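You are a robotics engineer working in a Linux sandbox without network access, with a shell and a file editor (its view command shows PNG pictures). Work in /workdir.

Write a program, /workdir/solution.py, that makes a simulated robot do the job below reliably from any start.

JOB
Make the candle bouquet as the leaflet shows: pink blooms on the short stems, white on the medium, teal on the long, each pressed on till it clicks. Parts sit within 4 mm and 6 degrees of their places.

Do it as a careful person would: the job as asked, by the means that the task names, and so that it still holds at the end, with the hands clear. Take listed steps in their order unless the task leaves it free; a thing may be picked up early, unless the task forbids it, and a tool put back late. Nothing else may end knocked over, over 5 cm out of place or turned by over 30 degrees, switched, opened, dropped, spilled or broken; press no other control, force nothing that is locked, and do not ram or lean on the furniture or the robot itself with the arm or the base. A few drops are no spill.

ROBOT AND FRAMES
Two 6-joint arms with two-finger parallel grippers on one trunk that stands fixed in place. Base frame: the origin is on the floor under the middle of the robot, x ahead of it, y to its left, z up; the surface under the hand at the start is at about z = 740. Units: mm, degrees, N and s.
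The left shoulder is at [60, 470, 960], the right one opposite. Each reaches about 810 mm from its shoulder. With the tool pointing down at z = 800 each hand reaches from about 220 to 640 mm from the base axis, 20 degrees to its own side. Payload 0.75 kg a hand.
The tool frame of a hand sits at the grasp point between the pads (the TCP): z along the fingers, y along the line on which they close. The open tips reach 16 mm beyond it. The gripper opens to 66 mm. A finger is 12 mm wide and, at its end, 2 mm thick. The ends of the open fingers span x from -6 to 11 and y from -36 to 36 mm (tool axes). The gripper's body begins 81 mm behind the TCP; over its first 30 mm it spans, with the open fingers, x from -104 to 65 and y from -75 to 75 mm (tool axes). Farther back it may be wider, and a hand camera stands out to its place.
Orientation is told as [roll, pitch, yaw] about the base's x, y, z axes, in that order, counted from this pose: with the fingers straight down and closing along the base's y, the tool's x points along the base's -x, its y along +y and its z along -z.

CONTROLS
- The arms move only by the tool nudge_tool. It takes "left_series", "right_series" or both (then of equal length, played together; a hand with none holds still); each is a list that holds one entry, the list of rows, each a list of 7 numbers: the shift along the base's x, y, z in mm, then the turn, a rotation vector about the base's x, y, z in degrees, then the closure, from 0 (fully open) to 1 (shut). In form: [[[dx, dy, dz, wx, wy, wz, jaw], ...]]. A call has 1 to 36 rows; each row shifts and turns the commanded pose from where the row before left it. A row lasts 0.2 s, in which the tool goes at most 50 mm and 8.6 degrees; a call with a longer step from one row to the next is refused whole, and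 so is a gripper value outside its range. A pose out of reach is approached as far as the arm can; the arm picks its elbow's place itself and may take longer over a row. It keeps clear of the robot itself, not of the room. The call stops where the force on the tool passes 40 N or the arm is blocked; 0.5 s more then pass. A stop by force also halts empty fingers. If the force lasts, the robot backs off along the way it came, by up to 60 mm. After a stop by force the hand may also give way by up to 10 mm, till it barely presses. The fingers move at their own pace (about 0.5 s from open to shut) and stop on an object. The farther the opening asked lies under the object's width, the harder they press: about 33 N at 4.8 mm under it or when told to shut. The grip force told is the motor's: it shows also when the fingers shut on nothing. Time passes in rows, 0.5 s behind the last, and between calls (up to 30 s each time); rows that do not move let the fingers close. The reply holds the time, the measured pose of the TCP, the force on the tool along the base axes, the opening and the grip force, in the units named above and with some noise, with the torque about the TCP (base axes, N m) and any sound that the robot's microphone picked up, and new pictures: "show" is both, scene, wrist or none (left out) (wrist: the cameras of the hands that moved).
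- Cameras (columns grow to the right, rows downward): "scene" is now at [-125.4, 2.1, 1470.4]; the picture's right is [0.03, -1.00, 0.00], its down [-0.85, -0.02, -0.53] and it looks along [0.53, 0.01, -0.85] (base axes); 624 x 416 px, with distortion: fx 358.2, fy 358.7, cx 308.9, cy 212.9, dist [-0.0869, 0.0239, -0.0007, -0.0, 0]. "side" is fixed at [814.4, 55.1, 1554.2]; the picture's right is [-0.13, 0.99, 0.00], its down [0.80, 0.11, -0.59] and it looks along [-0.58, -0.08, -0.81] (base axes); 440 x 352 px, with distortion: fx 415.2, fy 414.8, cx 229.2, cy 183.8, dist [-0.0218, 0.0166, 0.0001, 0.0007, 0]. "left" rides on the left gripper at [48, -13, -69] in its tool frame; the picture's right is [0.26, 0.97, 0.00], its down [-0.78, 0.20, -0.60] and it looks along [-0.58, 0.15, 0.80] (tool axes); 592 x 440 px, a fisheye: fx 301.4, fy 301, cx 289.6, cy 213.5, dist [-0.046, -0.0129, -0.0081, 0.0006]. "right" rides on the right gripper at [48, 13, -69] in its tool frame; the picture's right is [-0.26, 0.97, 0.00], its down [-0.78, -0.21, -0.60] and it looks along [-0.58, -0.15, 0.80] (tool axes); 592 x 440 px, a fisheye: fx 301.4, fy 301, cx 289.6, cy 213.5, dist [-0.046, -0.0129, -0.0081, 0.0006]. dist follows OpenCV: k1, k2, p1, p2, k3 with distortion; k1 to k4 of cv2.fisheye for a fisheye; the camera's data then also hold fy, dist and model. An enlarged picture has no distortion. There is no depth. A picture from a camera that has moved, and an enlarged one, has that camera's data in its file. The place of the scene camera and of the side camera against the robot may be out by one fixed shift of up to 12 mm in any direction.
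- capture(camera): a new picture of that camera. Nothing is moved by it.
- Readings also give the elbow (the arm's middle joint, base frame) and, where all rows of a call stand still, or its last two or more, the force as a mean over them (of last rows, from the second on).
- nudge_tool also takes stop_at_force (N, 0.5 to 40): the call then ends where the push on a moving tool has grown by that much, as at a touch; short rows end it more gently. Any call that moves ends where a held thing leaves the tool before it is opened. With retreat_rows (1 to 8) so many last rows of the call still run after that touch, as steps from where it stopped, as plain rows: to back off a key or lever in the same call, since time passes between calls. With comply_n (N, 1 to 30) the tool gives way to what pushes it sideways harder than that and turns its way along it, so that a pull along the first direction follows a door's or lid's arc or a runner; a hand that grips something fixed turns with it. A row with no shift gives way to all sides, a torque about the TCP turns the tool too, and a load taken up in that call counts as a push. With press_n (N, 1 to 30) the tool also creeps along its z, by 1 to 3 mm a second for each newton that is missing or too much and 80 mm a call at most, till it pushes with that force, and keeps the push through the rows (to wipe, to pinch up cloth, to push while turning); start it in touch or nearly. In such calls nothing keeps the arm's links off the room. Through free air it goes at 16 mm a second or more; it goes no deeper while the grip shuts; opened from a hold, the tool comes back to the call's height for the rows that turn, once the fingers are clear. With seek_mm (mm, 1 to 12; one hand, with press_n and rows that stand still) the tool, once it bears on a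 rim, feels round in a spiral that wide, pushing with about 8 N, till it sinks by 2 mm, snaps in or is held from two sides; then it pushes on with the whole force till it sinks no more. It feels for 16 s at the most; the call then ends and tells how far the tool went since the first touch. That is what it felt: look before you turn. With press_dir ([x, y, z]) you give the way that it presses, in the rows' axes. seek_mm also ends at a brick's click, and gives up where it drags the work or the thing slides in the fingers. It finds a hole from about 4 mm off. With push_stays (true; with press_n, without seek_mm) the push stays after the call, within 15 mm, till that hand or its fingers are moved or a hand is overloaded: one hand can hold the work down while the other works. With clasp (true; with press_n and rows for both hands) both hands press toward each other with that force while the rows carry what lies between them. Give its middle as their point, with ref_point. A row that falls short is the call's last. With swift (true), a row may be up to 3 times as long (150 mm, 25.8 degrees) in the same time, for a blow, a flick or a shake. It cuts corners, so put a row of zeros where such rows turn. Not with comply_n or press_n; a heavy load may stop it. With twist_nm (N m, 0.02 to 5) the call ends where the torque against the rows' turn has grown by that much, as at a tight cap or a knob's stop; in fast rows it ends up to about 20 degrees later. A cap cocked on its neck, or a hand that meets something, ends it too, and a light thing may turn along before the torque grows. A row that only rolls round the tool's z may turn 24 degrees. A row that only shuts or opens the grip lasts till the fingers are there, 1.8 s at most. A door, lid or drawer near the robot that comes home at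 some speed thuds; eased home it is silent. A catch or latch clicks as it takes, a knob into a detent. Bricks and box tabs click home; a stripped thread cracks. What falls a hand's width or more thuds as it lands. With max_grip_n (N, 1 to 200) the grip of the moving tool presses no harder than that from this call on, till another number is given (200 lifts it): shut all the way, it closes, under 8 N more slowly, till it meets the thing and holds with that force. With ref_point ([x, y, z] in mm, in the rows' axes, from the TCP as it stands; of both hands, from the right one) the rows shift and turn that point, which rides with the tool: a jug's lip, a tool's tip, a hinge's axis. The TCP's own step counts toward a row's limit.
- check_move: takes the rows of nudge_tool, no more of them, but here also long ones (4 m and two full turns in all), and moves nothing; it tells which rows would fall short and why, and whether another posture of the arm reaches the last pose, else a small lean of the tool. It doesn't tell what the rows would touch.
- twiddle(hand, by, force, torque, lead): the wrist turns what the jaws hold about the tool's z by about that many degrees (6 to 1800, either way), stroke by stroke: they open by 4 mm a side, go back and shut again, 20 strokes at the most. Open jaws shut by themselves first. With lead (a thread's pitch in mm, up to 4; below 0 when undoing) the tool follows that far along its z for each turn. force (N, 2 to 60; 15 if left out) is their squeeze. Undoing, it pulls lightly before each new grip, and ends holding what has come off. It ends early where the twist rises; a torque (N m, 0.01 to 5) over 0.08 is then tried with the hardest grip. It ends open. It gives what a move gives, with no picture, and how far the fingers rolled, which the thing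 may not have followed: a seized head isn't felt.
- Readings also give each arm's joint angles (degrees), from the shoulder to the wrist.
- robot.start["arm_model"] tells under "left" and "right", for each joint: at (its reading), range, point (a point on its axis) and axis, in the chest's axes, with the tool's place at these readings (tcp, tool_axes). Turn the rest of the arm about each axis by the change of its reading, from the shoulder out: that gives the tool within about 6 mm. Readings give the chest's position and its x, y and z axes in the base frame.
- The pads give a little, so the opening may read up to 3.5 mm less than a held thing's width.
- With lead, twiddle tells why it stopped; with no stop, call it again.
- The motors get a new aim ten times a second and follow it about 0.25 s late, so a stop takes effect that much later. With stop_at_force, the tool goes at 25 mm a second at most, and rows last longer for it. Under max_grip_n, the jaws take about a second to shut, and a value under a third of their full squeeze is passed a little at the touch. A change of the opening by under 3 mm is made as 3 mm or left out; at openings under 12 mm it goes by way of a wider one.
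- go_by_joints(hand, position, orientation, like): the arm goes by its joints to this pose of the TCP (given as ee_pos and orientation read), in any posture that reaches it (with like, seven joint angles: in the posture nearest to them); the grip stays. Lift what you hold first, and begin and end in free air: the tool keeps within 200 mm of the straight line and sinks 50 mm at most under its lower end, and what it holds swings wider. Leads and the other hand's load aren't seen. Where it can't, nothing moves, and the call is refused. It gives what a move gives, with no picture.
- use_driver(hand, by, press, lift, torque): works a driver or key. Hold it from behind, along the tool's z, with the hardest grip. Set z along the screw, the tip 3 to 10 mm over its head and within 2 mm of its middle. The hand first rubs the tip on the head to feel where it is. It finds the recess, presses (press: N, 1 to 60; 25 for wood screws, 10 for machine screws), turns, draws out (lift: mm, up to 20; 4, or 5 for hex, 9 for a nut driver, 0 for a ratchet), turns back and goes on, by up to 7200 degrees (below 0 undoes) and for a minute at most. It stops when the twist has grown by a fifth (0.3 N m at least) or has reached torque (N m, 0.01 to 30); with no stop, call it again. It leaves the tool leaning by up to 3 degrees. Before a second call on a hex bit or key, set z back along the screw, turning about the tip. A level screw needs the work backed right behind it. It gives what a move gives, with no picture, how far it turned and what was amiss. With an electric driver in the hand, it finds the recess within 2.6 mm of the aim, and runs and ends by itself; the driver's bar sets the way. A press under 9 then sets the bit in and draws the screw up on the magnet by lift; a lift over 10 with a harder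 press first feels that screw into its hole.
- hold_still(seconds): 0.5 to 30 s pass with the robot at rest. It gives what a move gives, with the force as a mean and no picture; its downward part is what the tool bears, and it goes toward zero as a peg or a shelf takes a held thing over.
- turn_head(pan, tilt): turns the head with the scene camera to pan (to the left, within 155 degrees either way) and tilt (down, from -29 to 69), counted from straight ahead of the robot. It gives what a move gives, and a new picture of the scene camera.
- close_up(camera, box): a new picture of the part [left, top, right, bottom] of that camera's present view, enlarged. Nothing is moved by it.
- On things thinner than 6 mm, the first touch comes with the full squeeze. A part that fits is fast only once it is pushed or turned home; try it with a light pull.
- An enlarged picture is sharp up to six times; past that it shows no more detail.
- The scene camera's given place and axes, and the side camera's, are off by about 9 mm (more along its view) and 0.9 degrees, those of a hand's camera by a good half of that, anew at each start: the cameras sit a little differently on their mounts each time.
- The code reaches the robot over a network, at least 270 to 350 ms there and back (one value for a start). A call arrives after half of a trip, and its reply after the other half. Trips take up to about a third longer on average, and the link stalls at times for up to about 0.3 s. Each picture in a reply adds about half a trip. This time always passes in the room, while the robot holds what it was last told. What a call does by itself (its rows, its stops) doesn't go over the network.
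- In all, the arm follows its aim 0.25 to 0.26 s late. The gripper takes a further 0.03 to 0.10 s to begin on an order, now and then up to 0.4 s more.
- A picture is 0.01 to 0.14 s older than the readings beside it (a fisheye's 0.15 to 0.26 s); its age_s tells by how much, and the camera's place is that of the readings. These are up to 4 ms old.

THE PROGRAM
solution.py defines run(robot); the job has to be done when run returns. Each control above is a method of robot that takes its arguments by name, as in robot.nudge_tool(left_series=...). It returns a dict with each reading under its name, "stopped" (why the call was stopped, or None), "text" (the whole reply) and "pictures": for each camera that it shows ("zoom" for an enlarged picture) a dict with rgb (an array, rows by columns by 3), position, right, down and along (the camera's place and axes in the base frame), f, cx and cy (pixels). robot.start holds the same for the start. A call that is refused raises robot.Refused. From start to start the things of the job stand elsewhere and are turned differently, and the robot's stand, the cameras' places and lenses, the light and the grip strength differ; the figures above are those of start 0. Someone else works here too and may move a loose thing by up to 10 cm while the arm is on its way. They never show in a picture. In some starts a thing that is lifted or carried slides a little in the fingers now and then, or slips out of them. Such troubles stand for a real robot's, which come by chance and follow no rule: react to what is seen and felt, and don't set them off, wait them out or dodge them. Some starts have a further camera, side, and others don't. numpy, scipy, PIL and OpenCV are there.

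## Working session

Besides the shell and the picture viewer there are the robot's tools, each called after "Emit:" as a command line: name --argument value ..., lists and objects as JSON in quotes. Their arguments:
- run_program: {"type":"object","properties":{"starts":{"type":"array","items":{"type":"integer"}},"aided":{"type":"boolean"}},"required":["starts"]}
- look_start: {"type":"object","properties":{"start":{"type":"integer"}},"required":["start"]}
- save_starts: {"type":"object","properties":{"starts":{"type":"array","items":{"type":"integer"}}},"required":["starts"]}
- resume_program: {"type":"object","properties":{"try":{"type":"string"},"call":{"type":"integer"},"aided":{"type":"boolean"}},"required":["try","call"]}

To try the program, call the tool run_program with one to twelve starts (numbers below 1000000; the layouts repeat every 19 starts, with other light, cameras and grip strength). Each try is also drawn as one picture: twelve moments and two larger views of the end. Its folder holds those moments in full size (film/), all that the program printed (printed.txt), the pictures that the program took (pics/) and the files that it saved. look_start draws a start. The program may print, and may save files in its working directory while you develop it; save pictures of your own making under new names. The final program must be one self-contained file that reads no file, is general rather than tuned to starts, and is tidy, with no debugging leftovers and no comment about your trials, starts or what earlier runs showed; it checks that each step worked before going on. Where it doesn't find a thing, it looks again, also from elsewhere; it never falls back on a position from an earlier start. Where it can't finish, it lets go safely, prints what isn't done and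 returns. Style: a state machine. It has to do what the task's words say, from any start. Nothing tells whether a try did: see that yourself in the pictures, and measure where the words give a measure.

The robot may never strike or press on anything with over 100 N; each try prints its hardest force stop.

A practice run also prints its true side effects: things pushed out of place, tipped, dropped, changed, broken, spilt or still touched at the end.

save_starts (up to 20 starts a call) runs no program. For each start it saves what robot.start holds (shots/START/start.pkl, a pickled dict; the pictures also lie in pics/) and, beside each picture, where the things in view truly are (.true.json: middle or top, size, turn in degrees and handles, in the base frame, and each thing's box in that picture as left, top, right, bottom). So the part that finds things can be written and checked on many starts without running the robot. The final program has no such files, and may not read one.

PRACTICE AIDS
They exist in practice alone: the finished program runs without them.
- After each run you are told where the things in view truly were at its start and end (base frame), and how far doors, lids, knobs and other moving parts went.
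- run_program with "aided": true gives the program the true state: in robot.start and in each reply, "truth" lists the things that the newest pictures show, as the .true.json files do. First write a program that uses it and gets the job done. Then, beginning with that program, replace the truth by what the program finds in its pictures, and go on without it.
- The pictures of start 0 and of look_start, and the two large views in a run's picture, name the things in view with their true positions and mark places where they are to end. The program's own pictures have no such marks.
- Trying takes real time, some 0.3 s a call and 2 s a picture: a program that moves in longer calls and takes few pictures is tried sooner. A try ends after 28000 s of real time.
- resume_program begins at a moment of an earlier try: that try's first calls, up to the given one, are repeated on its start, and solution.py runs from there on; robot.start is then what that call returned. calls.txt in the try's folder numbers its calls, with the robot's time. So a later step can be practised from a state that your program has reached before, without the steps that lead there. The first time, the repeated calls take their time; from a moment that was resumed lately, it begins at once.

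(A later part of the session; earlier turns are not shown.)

```bash
cd /workdir && ls src dev runs | head -150 && wc -l src/*.py
```

```text
dev:
a2.py
a3.py
an.py
an2.py
base.py
bias.py
build.sh
cal1.py
cal2.py
cal3.py
cmp.py
common.py
dbg.py
e1.py
e2.py
e3.py
e4.py
e5.py
e6.py
e7.py
e8.py
e9.py
final.py
fric.py
lead.py
m.png
montage.py
pic.py
plantest.py
r2.py
rec.py
rec2.py
refit.py
replay.py
show.py
slides.py
solution_devbuild.py
src_v0
src_v1
src_v2
src_v3
sub.py
sumry.py
t_held.py
t_meas.py
t_rack.py
wb.py

runs:
002_start4
003_start4
004_start18
005_start18
006_start18
007_start18
008_start18
009_start18
009_start5
010_start18
011_start19
011_start20
011_start21
011_start22
011_start23
011_start24
011_start25
011_start26
011_start27
011_start28
011_start29
011_start30
012_start18
013_start18
013_start2
013_start5
014_start13
014_start2
014_start5
015_start0
015_start1
015_start10
015_start11
015_start12
015_start14
015_start3
015_start4
015_start6
015_start7
015_start8
015_start9
016_start0
017_start0
018_start0
019_start0
020_start0
021_start0
021_start12
021_start15
021_start16
021_start17
021_start18

src:
a_head.py
b_arm.py
c_vision.py
d_parts.py
e_scene.py
f_plan.py
g_eyes.py
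h_job.py
   90 src/a_head.py
  160 src/b_arm.py
  293 src/c_vision.py
  140 src/d_parts.py
   96 src/e_scene.py
  335 src/f_plan.py
  213 src/g_eyes.py
  523 src/h_job.py
 1850 total
```

```bash
cd /workdir && cat src/h_job.py
```

```text
# ---------------------------------------------------------------- the job

PARK = {hand: inverse(hand, Pose([300, 400 * SIDE[hand], 1050], attitude(-20 * SIDE[hand], 0))) for hand in HANDS}
PRESS_FORCES = np.arange(4.0, 45.0, 3.0)
HARDEST_PRESS = 34.0
MOST_TROUBLES, MOST_SETBACKS = 24, 9


class State(enum.Enum):
    PREPARE = enum.auto()
    SURVEY = enum.auto()
    SEARCH = enum.auto()
    PLAN = enum.auto()
    FETCH = enum.auto()
    PLANT = enum.auto()
    CROWN = enum.auto()
    SET_DOWN = enum.auto()
    PUT_BACK = enum.auto()
    INSPECT = enum.auto()
    RECOVER = enum.auto()
    GIVE_UP = enum.auto()
    DONE = enum.auto()


class Job:
    """The state machine: each state is the method of its name and returns the next state."""

    def __init__(self, robot):
        self.robot, self.head, self.table = robot, Head(robot), Table()
        self.hands = {name: Hand(robot, name) for name in HANDS}
        self.steps, self.move, self.origin = leaflet_steps([1, 3]), None, None
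        self.prepared, self.troubles = False, 0
        self.setbacks, self.attempt, self.posts = 0, None, []

    def run(self):
        state = State.PREPARE
        while state is not State.DONE:
            try:
                note("==", state.name)  # DBG
                state = getattr(self, state.name.lower())()
            except (Trouble, self.robot.Refused) as trouble:
                print("Trouble:", trouble)
                self.troubles, self.setbacks = self.troubles + 1, self.setbacks + 1
                state = State.RECOVER if self.troubles < MOST_TROUBLES and self.setbacks < MOST_SETBACKS else State.GIVE_UP

    # ---- getting about

    def travel(self, hand, q):
        hand.leave()
        other = self.hands[OTHER[hand.name]]
        solids = self.table.solids() + arm_solids(other.name, other.pose)
        for stop in plan_route(hand.name, hand.q, q, hand.spheres(), solids):
            hand.swing(stop)

    def travel_to(self, hand, tool):
        goal = hand.reading_for(tool)
        self.travel(hand, inverse(hand.name, goal if reaches(hand.name, goal) else tool))

    def park(self):
        for hand in sorted(self.hands.values(), key=lambda hand: hand.part is not None):
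            if np.abs(hand.q - PARK[hand.name]).max() > 4:
                self.travel(hand, PARK[hand.name])

    def carrier(self):
        return next((hand for hand in self.hands.values() if hand.part), None)

    def check_hold(self, hand):
        if not hand.holds():
            raise Trouble(f"the {hand.part} part has left the {hand.name} hand")

    def let_go(self, hand, opening, exits):
        hand.grip(opening)
        hand.part, hand.exits = None, exits[::-1]
        hand.leave()

    def let_go_in_place(self, hand, visit):
        """Opens the fingers and leaves along the visit's last stations."""
        shift = hand.tool.p - visit.tool(2).p
        self.let_go(hand, visit.approach.opening, [Pose(visit.tool(station).p + shift, hand.pose.R) for station in (3, 4)])

    def step_done(self):
        self.table.put(self.move.part, self.move.hole)
        self.setbacks, self.attempt, self.posts, self.table.failed = 0, None, [], []
        return State.SURVEY

    # ---- looking

    def prepare(self):
        """Sets the cameras right: the head's by the planter's level top, the hands' by their fingers, and all to one another."""
        self.park()
        self.head.face(tilt=HEAD_TILT + 5 * np.sin(2 * self.setbacks))
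        seen = self.find_planter_again()
        self.head.correct(seen, standing(seen))
        self.table.planter, self.table.rack = standing(seen), None
        self.head.optics.balance(self.head.view, self.table.planter(PLAIN_TOP))
        self.look_over_table()
        shift = np.mean([self.align(hand) for hand in self.hands.values()], axis=0)
        self.head.correct(Pose(), Pose(shift))
        self.table.planter, self.table.rack, self.table.loose = self.table.planter.shifted(shift), None, {}
        self.prepared, self.setbacks, self.posts = True, 0, []
        return State.SURVEY

    def align(self, hand):
        """Sets a hand's camera right, and gives how far it sees the planter from where the head does."""
        planter = self.table.planter
        hand.grip(0.0)
        hand.empty_width = hand.width
        note("empty", hand.width)  # DBG
        hand.grip(FULL_OPENING)
        self.take_post(hand, planter.p[None], self.table.solids(), [], margin=55.0)
        hand.calibrate()
        view = hand.zoom(around(planter.p, 120, -60, 10))
        seen = fit_planter(view, planter, self.table.free_holes(), 60, 3.0)
        if seen is None or not hand.calibrated:
            raise Trouble(f"the {hand.name} hand's camera doesn't show its fingers and the planter clearly")
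        hand.optics.balance(view, seen(PLAIN_TOP))
        offset = (hand.level_by(seen).p - planter.p) * [1, 1, 0]
        note("offset", hand.name, seen.p - planter.p, offset, rotvec(hand.trim), hand.optics.gains)  # DBG
        self.park()
        return offset

    def take_post(self, hand, targets, solids, other_eyes, margin=30.0):
        """Brings a hand's camera to where it sees the targets; after a setback, to another place than before."""
        tried = [eye for name, eye in self.posts[-4:] if name == hand.name and self.setbacks]
        post = plan_watch(hand.name, solids, targets, other_eyes, tried, margin)
        if post is None:
            raise Trouble(f"the {hand.name} hand finds no place to look from")
        self.posts.append((hand.name, post(-CAMERA_DISTANCE * CAMERA_AXIS[hand.name])))
        self.travel_to(hand, post)

    def find_planter_again(self):
        """The planter as the head sees it: where it was before, else wherever it stands now."""
        table = self.table
        for search in (False, True):
            guess = find_planter(self.head.panorama()) if search else table.planter
            seen = guess and fit_planter(self.head.zoom(around(guess.p, 100, -60, 10)), guess, table.free_holes(), 14, 1.0)
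            if seen:
                turn = azimuth_of(seen.R[:, 0]) - azimuth_of((table.planter or seen).R[:, 0])
                return seen @ Pose(R=rot([0, 0, wrap(turn, 90) - turn]))
        raise Trouble("the planter isn't seen")

    def look_over_table(self):
        table, view = self.table, self.head.panorama()
        table.leaflet = find_leaflet(view) or table.leaflet
        table.rack = table.rack or find_rack(view)
        if table.rack is None:
            raise Trouble("the rack of stems isn't seen")
        table.note_blooms(view)
        survey_truth(self)  # DBG

    def find_stray_stems(self):
        """A stem that is out of the hand and unaccounted for may stand in the rack or in its hole."""
        table = self.table

        def stands(kind, foot):
            lacking = table.spare(kind) - any(hand.part == kind for hand in self.hands.values())
            return lacking > 0 and stem_stands(self.head.zoom(around(foot, 30, 30, STEM_LENGTH[kind])), kind, foot)

        for kind, holes in self.steps[::2]:
            for hole in holes:
                if hole not in table.planted and stands(kind, table.stem_foot(hole)):
                    table.put(kind, hole)
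        for slot, kind in enumerate(RACK_ORDER):
            if slot not in table.racked and stands(kind, table.slot(slot)):
                table.racked[slot] = kind

    def survey(self):
        self.park()
        self.table.planter = standing(self.find_planter_again())
        self.look_over_table()
        self.find_stray_stems()
        return State.PLAN

    def search(self):
        """Looks with the hands at the part of the table that the bouquet hides from the head."""
        table, known = self.table, len(self.table.loose)
        behind = table.planter.p + 110 * unit((table.planter.p - self.head.eye) * [1, 1, 0]) + (DISC_HEIGHT - PLANTER_HEIGHT) * UP
        for hand in sorted(self.hands.values(), key=lambda hand: np.linalg.norm(behind - SHOULDER[hand.name]))[::(-1) ** self.setbacks]:
            hand.grip(FULL_OPENING)
            self.take_post(hand, behind[None], table.solids(), [], margin=45.0)
            table.note_blooms(hand.look())
            self.park()
            table.note_blooms(self.head.panorama())
            if len(table.loose) > known:
                return State.PLAN
        raise Trouble("a part that is needed isn't seen anywhere")

    def inspect(self):
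        """Looks whether each bloom that the head can see still sits on its stem."""
        table = self.table
        view = self.head.zoom(around(table.planter.p, 80, 40, 140))
        for hole in sorted(table.crowned):
            seat, colour = table.seat(hole), BLOOM_FOR[table.planted[hole]]
            likeness = bloom_likeness(view, colour, seat + shifts_across(view, seat, 7, 1.0)).max()
            note("inspect", hole, colour, likeness)  # DBG
            if likeness < 0.1 and not table.hides(seat + DISC_HEIGHT * UP, self.head.eye, 8.0, ("hole", hole)):
                table.crowned.remove(hole)
                raise Trouble(f"a {colour} bloom isn't on its stem")
        print("The bouquet is finished.")
        return State.DONE

    # ---- choosing

    def plan(self):
        table, eye = self.table, self.head.eye
        if self.carrier():
            return self.plan_again()
        if not table.planted:
            self.steps = min((leaflet_steps(diagonal) for diagonal in ([1, 3], [2, 4])), key=lambda steps: plan_cost(plan_steps(table, steps, eye)))
        plan = plan_steps(table, self.steps, eye)
        if not plan:
            return State.INSPECT
        part, move, _ = plan[0]
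        if not table.sources(part):
            return State.SEARCH
        self.move = self.needed_shift(plan) or move
        if self.move is None:
            raise Trouble(f"no way is found to bring a {part} part to its place")
        note("move", self.move.part, self.move.hand, self.move.source, self.move.hole, self.move.pick.tilt, self.move.pick.azimuth, self.move.place.azimuth, self.move.cost)  # DBG
        self.attempt = self.move.pick
        return State.FETCH

    def needed_shift(self, plan):
        """A move that gets a bloom out now from where it would be hard to reach when its turn comes."""
        for part, move, table in plan:
            cost = move.cost if move else NO_WAY
            if part not in STEM_LENGTH and cost > 7:
                for source in [move.source] if move else table.sources(part):
                    shift = plan_shift(self.table, source)
                    if shift and shift.cost + 2 < cost:
                        return shift
        return None

    def plan_again(self):
        """Goes on with the part in the hand; it is put back if it can't get to its place or keeps failing to."""
        move = self.move
        place = move.place if move.hole is None else plan_placing(self.table, move, self.head.eye)
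        if place is None or self.setbacks % 3 == 0:
            return State.PUT_BACK
        move.place = place
        return self.placing_state()

    def placing_state(self):
        self.attempt = self.move.place
        return State.PLANT if self.move.part in STEM_LENGTH else State.SET_DOWN if self.move.hole is None else State.CROWN

    # ---- handling

    def fetch(self):
        move, hand = self.move, self.hands[self.move.hand]
        part, visit, stem = move.part, move.pick, move.part in STEM_LENGTH
        hand.grip(visit.approach.first_opening)
        self.travel_to(hand, visit.tool(0))
        seen = spot_racked_stem(hand, self.table, move.source[1]) if stem else see_bloom(hand, part, visit.approach.foot, 36)
        if seen is None or (not stem and np.linalg.norm((seen.p - visit.approach.foot)[:2]) > 27 + 10 * self.setbacks):
            raise Trouble(f"the {part} part isn't where it was seen")
        for station, enough in ((0, 15.0), (1, 0.0), (2, 2.0), (2, 2.0), (2, 2.5), (2, 4.0)):
            seen = hand.level_by(seen) if stem else seen
            goal = visit.tool(station, seen.p)
            note("station", station, "seen", seen.p, "planned", visit.approach.foot, "miss", goal.minus(hand.tool), "trim", rotvec(hand.trim))  # DBG
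            there = np.linalg.norm(goal.p - hand.tool.p) < enough
            if station == 2 and there:
                break
            if station == 0 and (there or not reaches(hand.name, hand.reading_for(goal))):
                continue
            if station > 0:
                hand.grip(visit.approach.opening)
                hand.exits = (hand.exits + [hand.pose])[:2]
            hand.go(goal, within=(6.0, 2.5, 1.5)[station], stride=6.0 if station == 2 else 16.0)
            seen = see_stem(hand, part, seen, max(RACK_HEIGHT, STEM_LENGTH[part] - 85)) if stem else see_bloom(hand, part, seen.p, 8 if station else 12)
            if seen is None:
                raise Trouble(f"the {part} part isn't seen ahead of the fingers")
        else:
            raise Trouble(f"the fingers don't come to rest round the {part} part")
        hand.grip(0.0)
        held = hand.tool.inv() @ seen
        hand.part, hand.held = part, held.shifted([0, -held([0, 0, grip_height(part)])[1], 0])
        note("width", hand.width)  # DBG
        if not hand.holds(1.0 if stem else 35.0):
            self.let_go(hand, visit.approach.opening, hand.exits[::-1])
            raise Trouble(f"the fingers don't close on the {part} part")
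        self.origin = hand.pose @ hand.held
        self.table.take(move.source)
        hand.exits = [hand.pose.shifted(visit.approach.stations[3, 1] * UP)]
        hand.leave()
        self.check_hold(hand)
        return self.placing_state()

    def plant(self):
        move, hand = self.move, self.hands[self.move.hand]
        visit, hole = move.place, move.place.approach.foot
        entry, depth = visit.approach.stations[0, 1], -visit.approach.stations[2, 1]

        def at(height, drift):
            lean = stem_lean(height)
            tool = Pose(R=attitude(visit.azimuth, visit.tilt + lean))
            return hand.bringing(tool, hole + height * UP - drift, rot(-lean * heading(visit.azimuth + 90)) @ UP)

        self.travel_to(hand, at(entry, 0))
        self.check_hold(hand)
        lookout = Lookout(self, hand)
        for height in [h for h in (70.0, 28.0) if h < entry - 25] + [HOVER] * 7:
            lookout.measure()
            miss = hand.load.p + lookout.drift - hole - height * UP
            note("miss", height, miss, angle_between(hand.load.R[:, 2], UP))  # DBG
            if np.linalg.norm(miss[:2]) < 1.3 and abs(miss[2]) < 3 and angle_between(hand.load.R[:, 2], UP) < 1.5:
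                break
            hand.exits = [hand.reading_for(at(entry, lookout.drift))]
            hand.go(at(height, lookout.drift), within=2.5 if height > HOVER else 1.0, stride=10.0)
        if np.linalg.norm(miss[:2]) > 2.5:
            raise Trouble("the stem doesn't come to rest over its hole")
        hand.exits.append(hand.pose)
        for height in (-10.0, -depth):
            for _ in range(3):
                hand.line(hand.reading_for(at(height, lookout.drift)), 3.0)
                miss = hand.load.p + lookout.drift - hole - height * UP
                note("sink", height, miss, hand.force)  # DBG
                if miss[2] < 3:
                    break
            if miss[2] > 5 or (height > -depth and not lookout.sees_entered()):
                raise Trouble("the stem doesn't go into its hole")
        self.let_go_in_place(hand, visit)
        height = lookout.standing_height()
        note("standing", height)  # DBG
        if height is None or height > 3:
            raise Trouble("the stem isn't seen standing on the bottom of its hole")
        return self.step_done()

    def crown(self):
        move, table, hand = self.move, self.table, self.hands[self.move.hand]
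        visit, kind = move.place, table.planted[move.hole]
        seat_height = STEM_LENGTH[kind] - PEG_LENGTH
        stem = None
        for back in visit.tilt - 30 + np.array([0, 18, -18]):
            self.travel_to(hand, visit.tool(0, visit.approach.foot - back * heading(visit.azimuth)))
            self.check_hold(hand)
            stem = spot_planted_stem(hand, kind, Pose(table.stem_foot(move.hole)))
            if stem:
                break
        if not see_held_bloom(hand):
            raise Trouble("the bloom isn't seen well between the fingers")
        hand.exits = [hand.pose]
        for gap, enough in ((26, 0.0), (14, 1.2), (14, 1.2), (14, 1.2), (14, 1.5), (14, 2.0), (14, 2.5)):
            if stem is None:
                raise Trouble("the stem's top isn't seen")
            stem = hand.level_by(stem)
            goal = hand.bringing(visit.tool(1), stem([0, 0, seat_height]) + (PEG_LENGTH + gap) * UP)
            miss = goal.minus(hand.tool)
            note("miss", gap, miss, "trim", rotvec(hand.trim))  # DBG
            if np.linalg.norm(miss[:2]) < enough and abs(miss[2]) < 3 and np.linalg.norm(miss[3:]) < 2:
                break
            hand.go(goal, within=1.2, stride=10.0)
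            stem = see_stem(hand, kind, stem, seat_height - 45)
        else:
            raise Trouble("the bloom doesn't come to rest over its stem")
        hand.exits.append(hand.pose)
        seat = stem([0, 0, seat_height])
        aim = hand.reading_for(hand.bringing(visit.tool(1), seat))
        hand_truth(self, hand, "above")  # DBG
        hand.line(aim.shifted(2 * UP), 3.0)
        self.press(hand, aim)
        self.let_go_in_place(hand, visit)
        seen = see_bloom(hand, move.part, seat, 10)
        note("seated", seen and seen.p - seat)  # DBG
        if seen is None:
            raise Trouble("the bloom isn't seen on its stem")
        return self.step_done()

    def press(self, hand, aim):
        """Presses the held bloom home, harder and harder, till it clicks."""
        hand.sounds = ""
        note("engaged", hand.pose.minus(aim), hand.force)  # DBG
        for force in PRESS_FORCES:
            hand.push(aim, force)
            note("press", force, hand.pose.minus(aim), hand.force, hand.sounds)  # DBG
            blocked = force > 8 and hand.pose.p[2] - aim.p[2] > 6
            if hand.heard_click() or blocked or np.linalg.norm(hand.force) > HARDEST_PRESS:
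                break
        hand.relax()
        if not hand.heard_click():
            raise Trouble("the bloom doesn't click home")

    def set_down(self):
        hand, visit = self.hands[self.move.hand], self.move.place
        self.travel_to(hand, visit.tool(0))
        self.check_hold(hand)
        hand.exits = [hand.pose]
        hand.go(hand.bringing(visit.tool(1), visit.approach.foot * [1, 1, 0] + (self.origin.p[2] + 14) * UP))
        self.lower_onto_table(hand)
        self.let_go_in_place(hand, visit)
        return State.SURVEY

    def lower_onto_table(self, hand):
        """Goes down in small steps till the hand no longer follows."""
        lag, start = 0.0, hand.pose
        for _ in range(16):
            goal = Pose([*start.p[:2], hand.pose.p[2] - 3], start.R)
            hand.line(goal)
            lag = 0.6 * lag + max(hand.pose.p[2] - goal.p[2], 0)
            note("lower", hand.pose.p, lag, hand.force)  # DBG
            if lag > 4.5:
                break

    def put_back(self):
        """Returns the part in the hand to where it was taken from."""
        hand, visit = self.carrier(), self.move.pick
        if hand.part not in STEM_LENGTH:
            see_held_bloom(hand)
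        home = self.origin @ hand.held.inv()
        self.travel(hand, inverse(hand.name, home.shifted(visit.approach.stations[3, 1] * UP)))
        hand.exits = [hand.pose]
        hand.settle(home.shifted((RACK_HEIGHT + 2 if hand.part in STEM_LENGTH else 10) * UP), 1.2, 10.0)
        hand.settle(home.shifted(UP), 2.0, 3.0)
        self.let_go(hand, visit.approach.opening, [home.shifted(visit.tool(station).p - visit.tool(2).p) for station in (1, 0)])
        return State.SURVEY

    # ---- trouble

    def recover(self):
        """Backs out, takes note of a part that is lost, and makes the way that failed less likely to be chosen again."""
        for hand in self.hands.values():
            hand.play([np.zeros(6)])
            if hand.part and not hand.holds():
                hand.part = None
            hand.leave()
        if self.attempt:
            self.table.failed.append((self.move.hand, self.attempt))
            self.attempt = None
        return State.SURVEY if self.prepared else State.PREPARE

    def give_up(self):
        for action in (self.recover, self.put_back, self.put_back, self.park):
            try:
                if action != self.put_back or self.carrier():
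                    action()
            except (Trouble, self.robot.Refused) as trouble:
                print("Trouble:", trouble)
        left = [f"{part} {'stem' if part in STEM_LENGTH else 'bloom'}" for part, holes in self.steps for hole in holes if not self.table.has(part, hole)]
        print("Not done:", ", ".join(left) or "the last check")
        return State.DONE


class Lookout:
    """Watches a held stem over the planter with the other hand's camera and the head's, each judged against the planter."""

    def __init__(self, job, holder):
        self.job, self.holder, self.watcher = job, holder, job.hands[OTHER[holder.name]]
        self.table, self.hole, self.kind = job.table, job.move.place.approach.foot, holder.part
        self.drift, self.found, self.planters = np.zeros(3), False, {}
        self.shown = min(STEM_GRIP[self.kind] - 16, 75)
        visit = job.move.place
        solids = self.table.solids() + [solid for station in (0, 2, 4) for solid in arm_solids(holder.name, visit.tool(station))]
        self.watcher.grip(FULL_OPENING)
        job.take_post(self.watcher, self.hole + np.outer([8, 20, 35, 50], UP), solids, [job.head.eye])

    def views(self, low, high):
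        """Pictures of the planter and of the room between two heights over the hole, all in the table's frame."""
        planter, views = self.table.planter, []
        points = np.vstack([around(planter.p, 85, -45, 0), around(self.hole, 25, low, high)])
        for camera, reach, tilt in ((self.job.head, 8, 0.3), (self.watcher, 45, 3.0)):
            known = self.planters.get(camera)
            view = camera.zoom(points if known is None else (known @ planter.inv())(points))
            seen = fit_planter(view, known or planter, self.table.free_holes(), 0 if known else reach, 0.3 if known else tilt)
            if seen is None:
                raise Trouble("the planter isn't where it was seen")
            self.planters[camera] = seen
            views.append(view.within(seen @ planter.inv()))
        return views

    def fit(self, views, held, shifts, spread):
        guess = (self.holder.tool @ held).shifted(self.drift)
        guess, _ = best_shift(views, stem_outlines(STEM_LENGTH[self.kind], high=42, spacing=3.0), [guess], shifts, gap=2.5)
        return fit_stem(views, self.kind, guess, spread, 0, self.shown, [4, 3, 2, 1.5, 1, 1])

    def search(self, views):
        """Finds the stem, which may have slid down or swung between the fingers."""
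        fits = {}
        for swing in (0, -9, 9, -18, 18, -28, 28):
            held = Pose(R=rot([0, swing, 0])) @ self.holder.held
            fits[self.fit(views, held, shift_grid(34, 2.0, np.arange(-32, 21, 4)), [6, 6, 6, 4, 4, 1])] = held
            if best_of(list(fits)).share > 0.8:
                break
        fit = best_of(list(fits))
        self.holder.held, self.found = fits[fit], True
        return fit

    def measure(self):
        """Updates drift, which leads from the holder's idea of the stem's place to the table's frame."""
        holder = self.holder
        height = holder.load.p[2] + self.drift[2] - self.hole[2]
        views = self.views(height - (10 if self.found else 25), height + 75)
        fit = self.fit(views, holder.held, shift_grid(6, 1.0, (-4, -2, 0, 2, 4)), [3, 3, 3, 1.5, 1.5, 1]) if self.found else self.search(views)
        if fit.share < 0.35:
            raise Trouble("the held stem isn't seen over the planter")
        holder.retrim(turn_onto(holder.load.R[:, 2], fit.pose.R[:, 2]))
        self.drift = fit.pose.p - holder.load.p
        note("drift", self.drift, "share", fit.share, "trim", rotvec(holder.trim))  # DBG
        stem_truth(self.job, self.kind, fit.pose)  # DBG

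    def sees_entered(self):
        """Whether the held stem's shaft runs down into the hole."""
        guess = self.holder.load.shifted(self.drift)
        sunk = self.hole[2] - guess.p[2]
        fit = fit_stem(self.views(0, 60), self.kind, guess, [2, 2, 0.5, 2, 2, 1], sunk + 2, self.shown)
        return fit.share > 0.3 and np.linalg.norm(fit.pose([0, 0, sunk])[:2] - self.hole[:2]) < 2.2

    def standing_height(self):
        """How far the stem that was let go stands above the bottom of its hole; None if it isn't there."""
        length, guess = STEM_LENGTH[self.kind], Pose(self.hole - HOLE_DEPTH * UP)
        views = self.views(0, length)
        found, _ = best_shift(views, stem_outlines(length, length - 30), [guess], shift_grid(4, 1.0, np.arange(-2, 32)), gap=1.5)
        fit = fit_stem(views, self.kind, found, [2, 2, 2, 1.5, 1.5, 1], HOLE_DEPTH + 2)
        return fit.pose.p[2] - guess.p[2] if fit.share > 0.3 else None


def standing(planter):
    """The planter's pose put level on the table."""
    return Pose([*planter.p[:2], TABLE_Z + PLANTER_HEIGHT], rot([0, 0, azimuth_of(planter.R[:, 0])]))


def run(robot):
    Job(robot).run()
```

```bash
cd /workdir && cat src/a_head.py src/b_arm.py
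```

```text
"""Builds the candle bouquet: stems into the planter, blooms onto the stems, in the leaflet's order."""
import copy
import enum
import itertools

import cv2
import numpy as np
from scipy.ndimage import map_coordinates
from scipy.spatial.transform import Rotation

# ---------------------------------------------------------------- small geometry (mm, degrees)

UP = np.array([0.0, 0.0, 1.0])
TOOL_DOWN = np.diag([-1.0, 1.0, -1.0])


def rot(vector):
    return cv2.Rodrigues(np.radians(np.asarray(vector, float)))[0]


def rotvec(matrix):
    return np.degrees(Rotation.from_matrix(matrix).as_rotvec())


def unit(v):
    return v / np.maximum(np.linalg.norm(v, axis=-1, keepdims=True), 1e-9)


def wrap(angle, period=360.0):
    return (angle + period / 2) % period - period / 2


def heading(azimuth):
    angle = np.radians(azimuth)
    return np.stack([np.cos(angle), np.sin(angle), 0 * angle], axis=-1)


def azimuth_of(v):
    return np.degrees(np.arctan2(v[1], v[0]))


def angle_between(a, b):
    return np.degrees(np.arccos(np.clip(unit(a) @ unit(b), -1, 1)))


def turn_onto(a, b):
    """The smallest rotation that takes direction a to direction b."""
    return rot(unit(np.cross(a, b)) * angle_between(a, b))


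def attitude(azimuth, tilt):
    """Tool axes with level jaws and the fingers leaning by tilt from straight down toward azimuth."""
    azimuth, tilt = np.broadcast_arrays(azimuth, np.radians(tilt))
    fingers = np.sin(tilt)[..., None] * heading(azimuth) - np.cos(tilt)[..., None] * UP
    jaws = heading(azimuth + 90.0)
    return np.stack([np.cross(jaws, fingers), jaws, fingers], axis=-1)


class Pose:
    """A rigid placement: a @ b chains placements, a(points) maps points."""

    def __init__(self, p=(0, 0, 0), R=np.eye(3)):
        self.p, self.R = np.array(p, float), np.array(R, float)

    def __matmul__(self, other):
        return Pose(self(other.p), self.R @ other.R)

    def __call__(self, points):
        return np.asarray(points, float) @ self.R.T + self.p

    def inv(self):
        return Pose(-self.p @ self.R, self.R.T)

    def shifted(self, d):
        return Pose(self.p + d, self.R)

    def nudged(self, x):
        """Shifted by x[:3] and turned about its own origin by x[3:], along the outer axes."""
        return Pose(self.p + x[:3], rot(x[3:6]) @ self.R)

    def turned(self, R):
        return Pose(self.p, R @ self.R)

    def minus(self, other):
        return np.r_[self.p - other.p, rotvec(self.R @ other.R.T)]


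class Trouble(Exception):
    """A step didn't work; it may be tried again."""


# ---------------------------------------------------------------- arms

HANDS = ("left", "right")
SIDE = {"left": 1.0, "right": -1.0}
OTHER = {"left": "right", "right": "left"}
SHOULDER = {"left": np.array([60.0, 470.0, 960.0]), "right": np.array([60.0, -470.0, 960.0])}
UPPER_ARM, FOREARM, HAND_LENGTH, ELBOW_OFFSET = 305.85, 300.0, 199.7, 11.23
LONGEST_REACH = 589.0
FLANGE = np.array([[0.0, 0.0, 1.0], [0.0, 1.0, 0.0], [-1.0, 0.0, 0.0]])
JOINT_LOW = np.array([-165.0, -95.0, 15.0, -160.0, 10.0, -165.0])
JOINT_HIGH = np.array([165.0, 68.5, 165.0, 160.0, 117.0, 165.0])
FRICTION_BAND = np.array([0.14, 0.85, 0.38, 0.15, 0.2, 0.15])
STIFFNESS = np.array([1.15, 4.2, 6.4, 0.6, 1.8, 0.6])  # N m per degree
FULL_OPENING = 66.0
GRIP_FORCE = 20.0  # N; wax doesn't bear the full squeeze


def elbow_of(hand, q):
    waist, lean = np.radians(-SIDE[hand] * q[..., 0]), np.radians(q[..., 1] + ELBOW_OFFSET)
    return SHOULDER[hand] + UPPER_ARM * np.stack([np.cos(waist) * np.sin(lean), np.sin(waist) * np.sin(lean), np.cos(lean)], axis=-1)


def wrist_of(pose):
    return pose.p - HAND_LENGTH * pose.R[..., 2]


def spare_reach(hand, pose):
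    return LONGEST_REACH - np.linalg.norm(wrist_of(pose) - SHOULDER[hand], axis=-1)


def forward(hand, q):
    """The tool's pose at joint angles q."""
    s = SIDE[hand]
    forearm = rot([0, 0, -s * q[0]]) @ rot([0, q[1] + q[2] - 90, 0])
    R = forearm @ rot([-s * q[3], 0, 0]) @ rot([0, q[4], 0]) @ rot([-s * q[5], 0, 0]) @ FLANGE
    return Pose(elbow_of(hand, q) + FOREARM * forearm[:, 0] + HAND_LENGTH * R[:, 2], R)


def inverse(hand, pose):
    """Joint angles for one pose or many, with the elbow up and the wrist bent forward; NaN beyond the arm's length."""
    s, w = SIDE[hand], wrist_of(pose) - SHOULDER[hand]
    d = np.linalg.norm(w, axis=-1)
    d = np.where((d > 30) & (d < UPPER_ARM + FOREARM), d, np.nan)
    waist = np.arctan2(w[..., 1], w[..., 0])
    lean = np.arctan2(np.hypot(w[..., 0], w[..., 1]), w[..., 2]) - np.arccos((UPPER_ARM**2 + d * d - FOREARM**2) / (2 * UPPER_ARM * d))
    bend = np.arccos((d * d - UPPER_ARM**2 - FOREARM**2) / (2 * UPPER_ARM * FOREARM))
    across = np.stack([-np.sin(waist), np.cos(waist), 0 * waist], axis=-1)
    along = np.stack([np.cos(waist) * np.sin(lean + bend), np.sin(waist) * np.sin(lean + bend), np.cos(lean + bend)], axis=-1)
    M = np.stack([along, across, np.cross(along, across)], axis=-2) @ pose.R @ FLANGE.T
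    q = np.stack([-s * waist, lean, bend, -s * np.arctan2(M[..., 1, 0], -M[..., 2, 0]),
                  np.arccos(np.clip(M[..., 0, 0], -1, 1)), -s * np.arctan2(M[..., 0, 1], M[..., 0, 2])], axis=-1)
    return np.degrees(q) + [0, -ELBOW_OFFSET, ELBOW_OFFSET, 0, 0, 0]


def reaches(hand, pose):
    q = inverse(hand, pose)
    return np.all((q > JOINT_LOW) & (q < JOINT_HIGH), axis=-1) & (spare_reach(hand, pose) > 0)


class Arm:
    """One arm. Its joints are springs that stick, so commands lead them by a friction band and by the load."""

    def __init__(self, robot, name):
        self.robot, self.name = robot, name
        self.slack, self.opening, self.sounds = np.zeros(6), FULL_OPENING, ""
        self.read(robot.start)

    def band(self, q):
        """The shoulder sticks the more, the farther the arm reaches out."""
        return FRICTION_BAND * [1, np.linalg.norm((forward(self.name, q).p - SHOULDER[self.name])[:2]) / 560, 1, 1, 1, 1]

    def read(self, reply):
        key = self.name + "_"
        turn = Rotation.from_euler("xyz", reply[key + "orientation"], degrees=True).as_matrix()
        self.pose = Pose(reply[key + "ee_pos"], turn @ TOOL_DOWN)
        told = np.array(reply[key + "joint angles"])[[0, 1, 3, 4, 5, 6]]
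        exact = inverse(self.name, self.pose)
        self.q = exact if np.abs(exact - told).max() < 1.0 else told
        self.width = reply[key + "grip_width"]
        self.force = np.array(reply.get(key + "mean force", reply[key + "force"]))
        self.sounds += str(reply.get("heard", ""))
        return reply

    def play(self, rows, **options):
        """A move that is cut short leaves the command at the measured pose."""
        rows = [[float(v) for v in row] + [1 - self.opening / FULL_OPENING] for row in rows]
        try:
            reply = self.read(self.robot.nudge_tool(**{self.name + "_series": [rows]}, **options))
        except self.robot.Refused as refusal:
            raise Trouble(f"the {self.name} arm's move was refused: {refusal}")
        if reply["stopped"] or any("out of reach" in key for key in reply):
            self.slack = np.zeros(6)
            raise Trouble(f"the {self.name} arm's move ended early: {reply['stopped'] or 'out of reach'}")

    def grip(self, opening):
        if opening != self.opening or abs(self.width - opening) > 3:
            self.opening = opening
            self.play([np.zeros(6)] * 2, max_grip_n=GRIP_FORCE)

    def follow(self, path):
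        """Goes through these joint angles, one to a row, and learns from where it ends."""
        if np.isnan(path).any():
            raise Trouble(f"the {self.name} arm doesn't reach")
        q, slack, band = self.q, self.slack, self.band(path[-1])
        command, rows = forward(self.name, q + slack), []
        for previous, waypoint in zip([q, *path], path):
            slack = np.where(np.abs(waypoint - previous) > 0.04 / len(path), band * np.sign(waypoint - previous), slack)
            following = forward(self.name, waypoint + slack)
            rows.append(following.minus(command))
            command = following
        self.play(rows + [np.zeros(6)])
        lead = path[-1] + slack - self.q
        slack = np.where((self.q - q) * np.sign(slack) > 0.15, slack, np.clip(lead, -band, band))
        self.slack = slack + 0.4 * np.clip(lead - slack, -0.4, 0.4) * (np.abs(path[-1] - q).max() < 12)

    def swing(self, q):
        """Turns all joints evenly to these angles."""
        poses = [forward(self.name, waypoint) for waypoint in np.linspace(self.q, q, 11)]
        count = 10 * max(rows_for(b.minus(a), 25.0, 5.0) for a, b in zip(poses, poses[1:]))
        path = np.linspace(self.q, q, int(count) + 3)[1:]
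        for part in np.array_split(path, len(path) // 35 + 1):
            self.follow(part)

    def line(self, goal, stride=16.0):
        """Goes straight to a pose, by stride mm a row."""
        way = goal.minus(self.pose)
        count = int(np.clip(np.ceil(rows_for(way, stride, 3.0)), 2, 35))
        self.follow(np.array([inverse(self.name, self.pose.nudged(way * step / count)) for step in range(1, count + 1)]))

    def settle(self, goal, within, stride=16.0):
        for _ in range(3):
            self.line(goal, stride)
            miss = goal.minus(self.pose)
            if np.linalg.norm(miss[:3] * [1, 1, 0.5]) < within and np.linalg.norm(miss[3:]) < max(within, 1.0):
                break

    def lean(self, command):
        """Moves the command from where it leads the joints now to these joint angles."""
        self.play([forward(self.name, command).minus(forward(self.name, self.q + self.slack)) / 3] * 3 + [np.zeros(6)] * 2)
        self.slack = command - self.q

    def push(self, aim, force):
        """Bears straight down with about this force, at the place and in the attitude of aim."""
        q = inverse(self.name, Pose([*aim.p[:2], self.pose.p[2]], aim.R))
        pose = forward(self.name, q)
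        levers = np.array([forward(self.name, q + 0.01 * e).p[2] - pose.p[2] for e in np.eye(6)]) * np.degrees(0.1)
        sinking = inverse(self.name, pose.shifted(-2 * UP)) - q
        self.lean(q - force * levers / STIFFNESS + 0.8 * self.band(q) * np.clip(sinking / 0.05, -1, 1))

    def relax(self):
        self.lean(self.q)

    def heard_click(self):
        return "snap" in self.sounds or "click" in self.sounds


def rows_for(way, stride, turn):
    return max(np.linalg.norm(way[:3]) / stride, np.linalg.norm(way[3:]) / turn)
```

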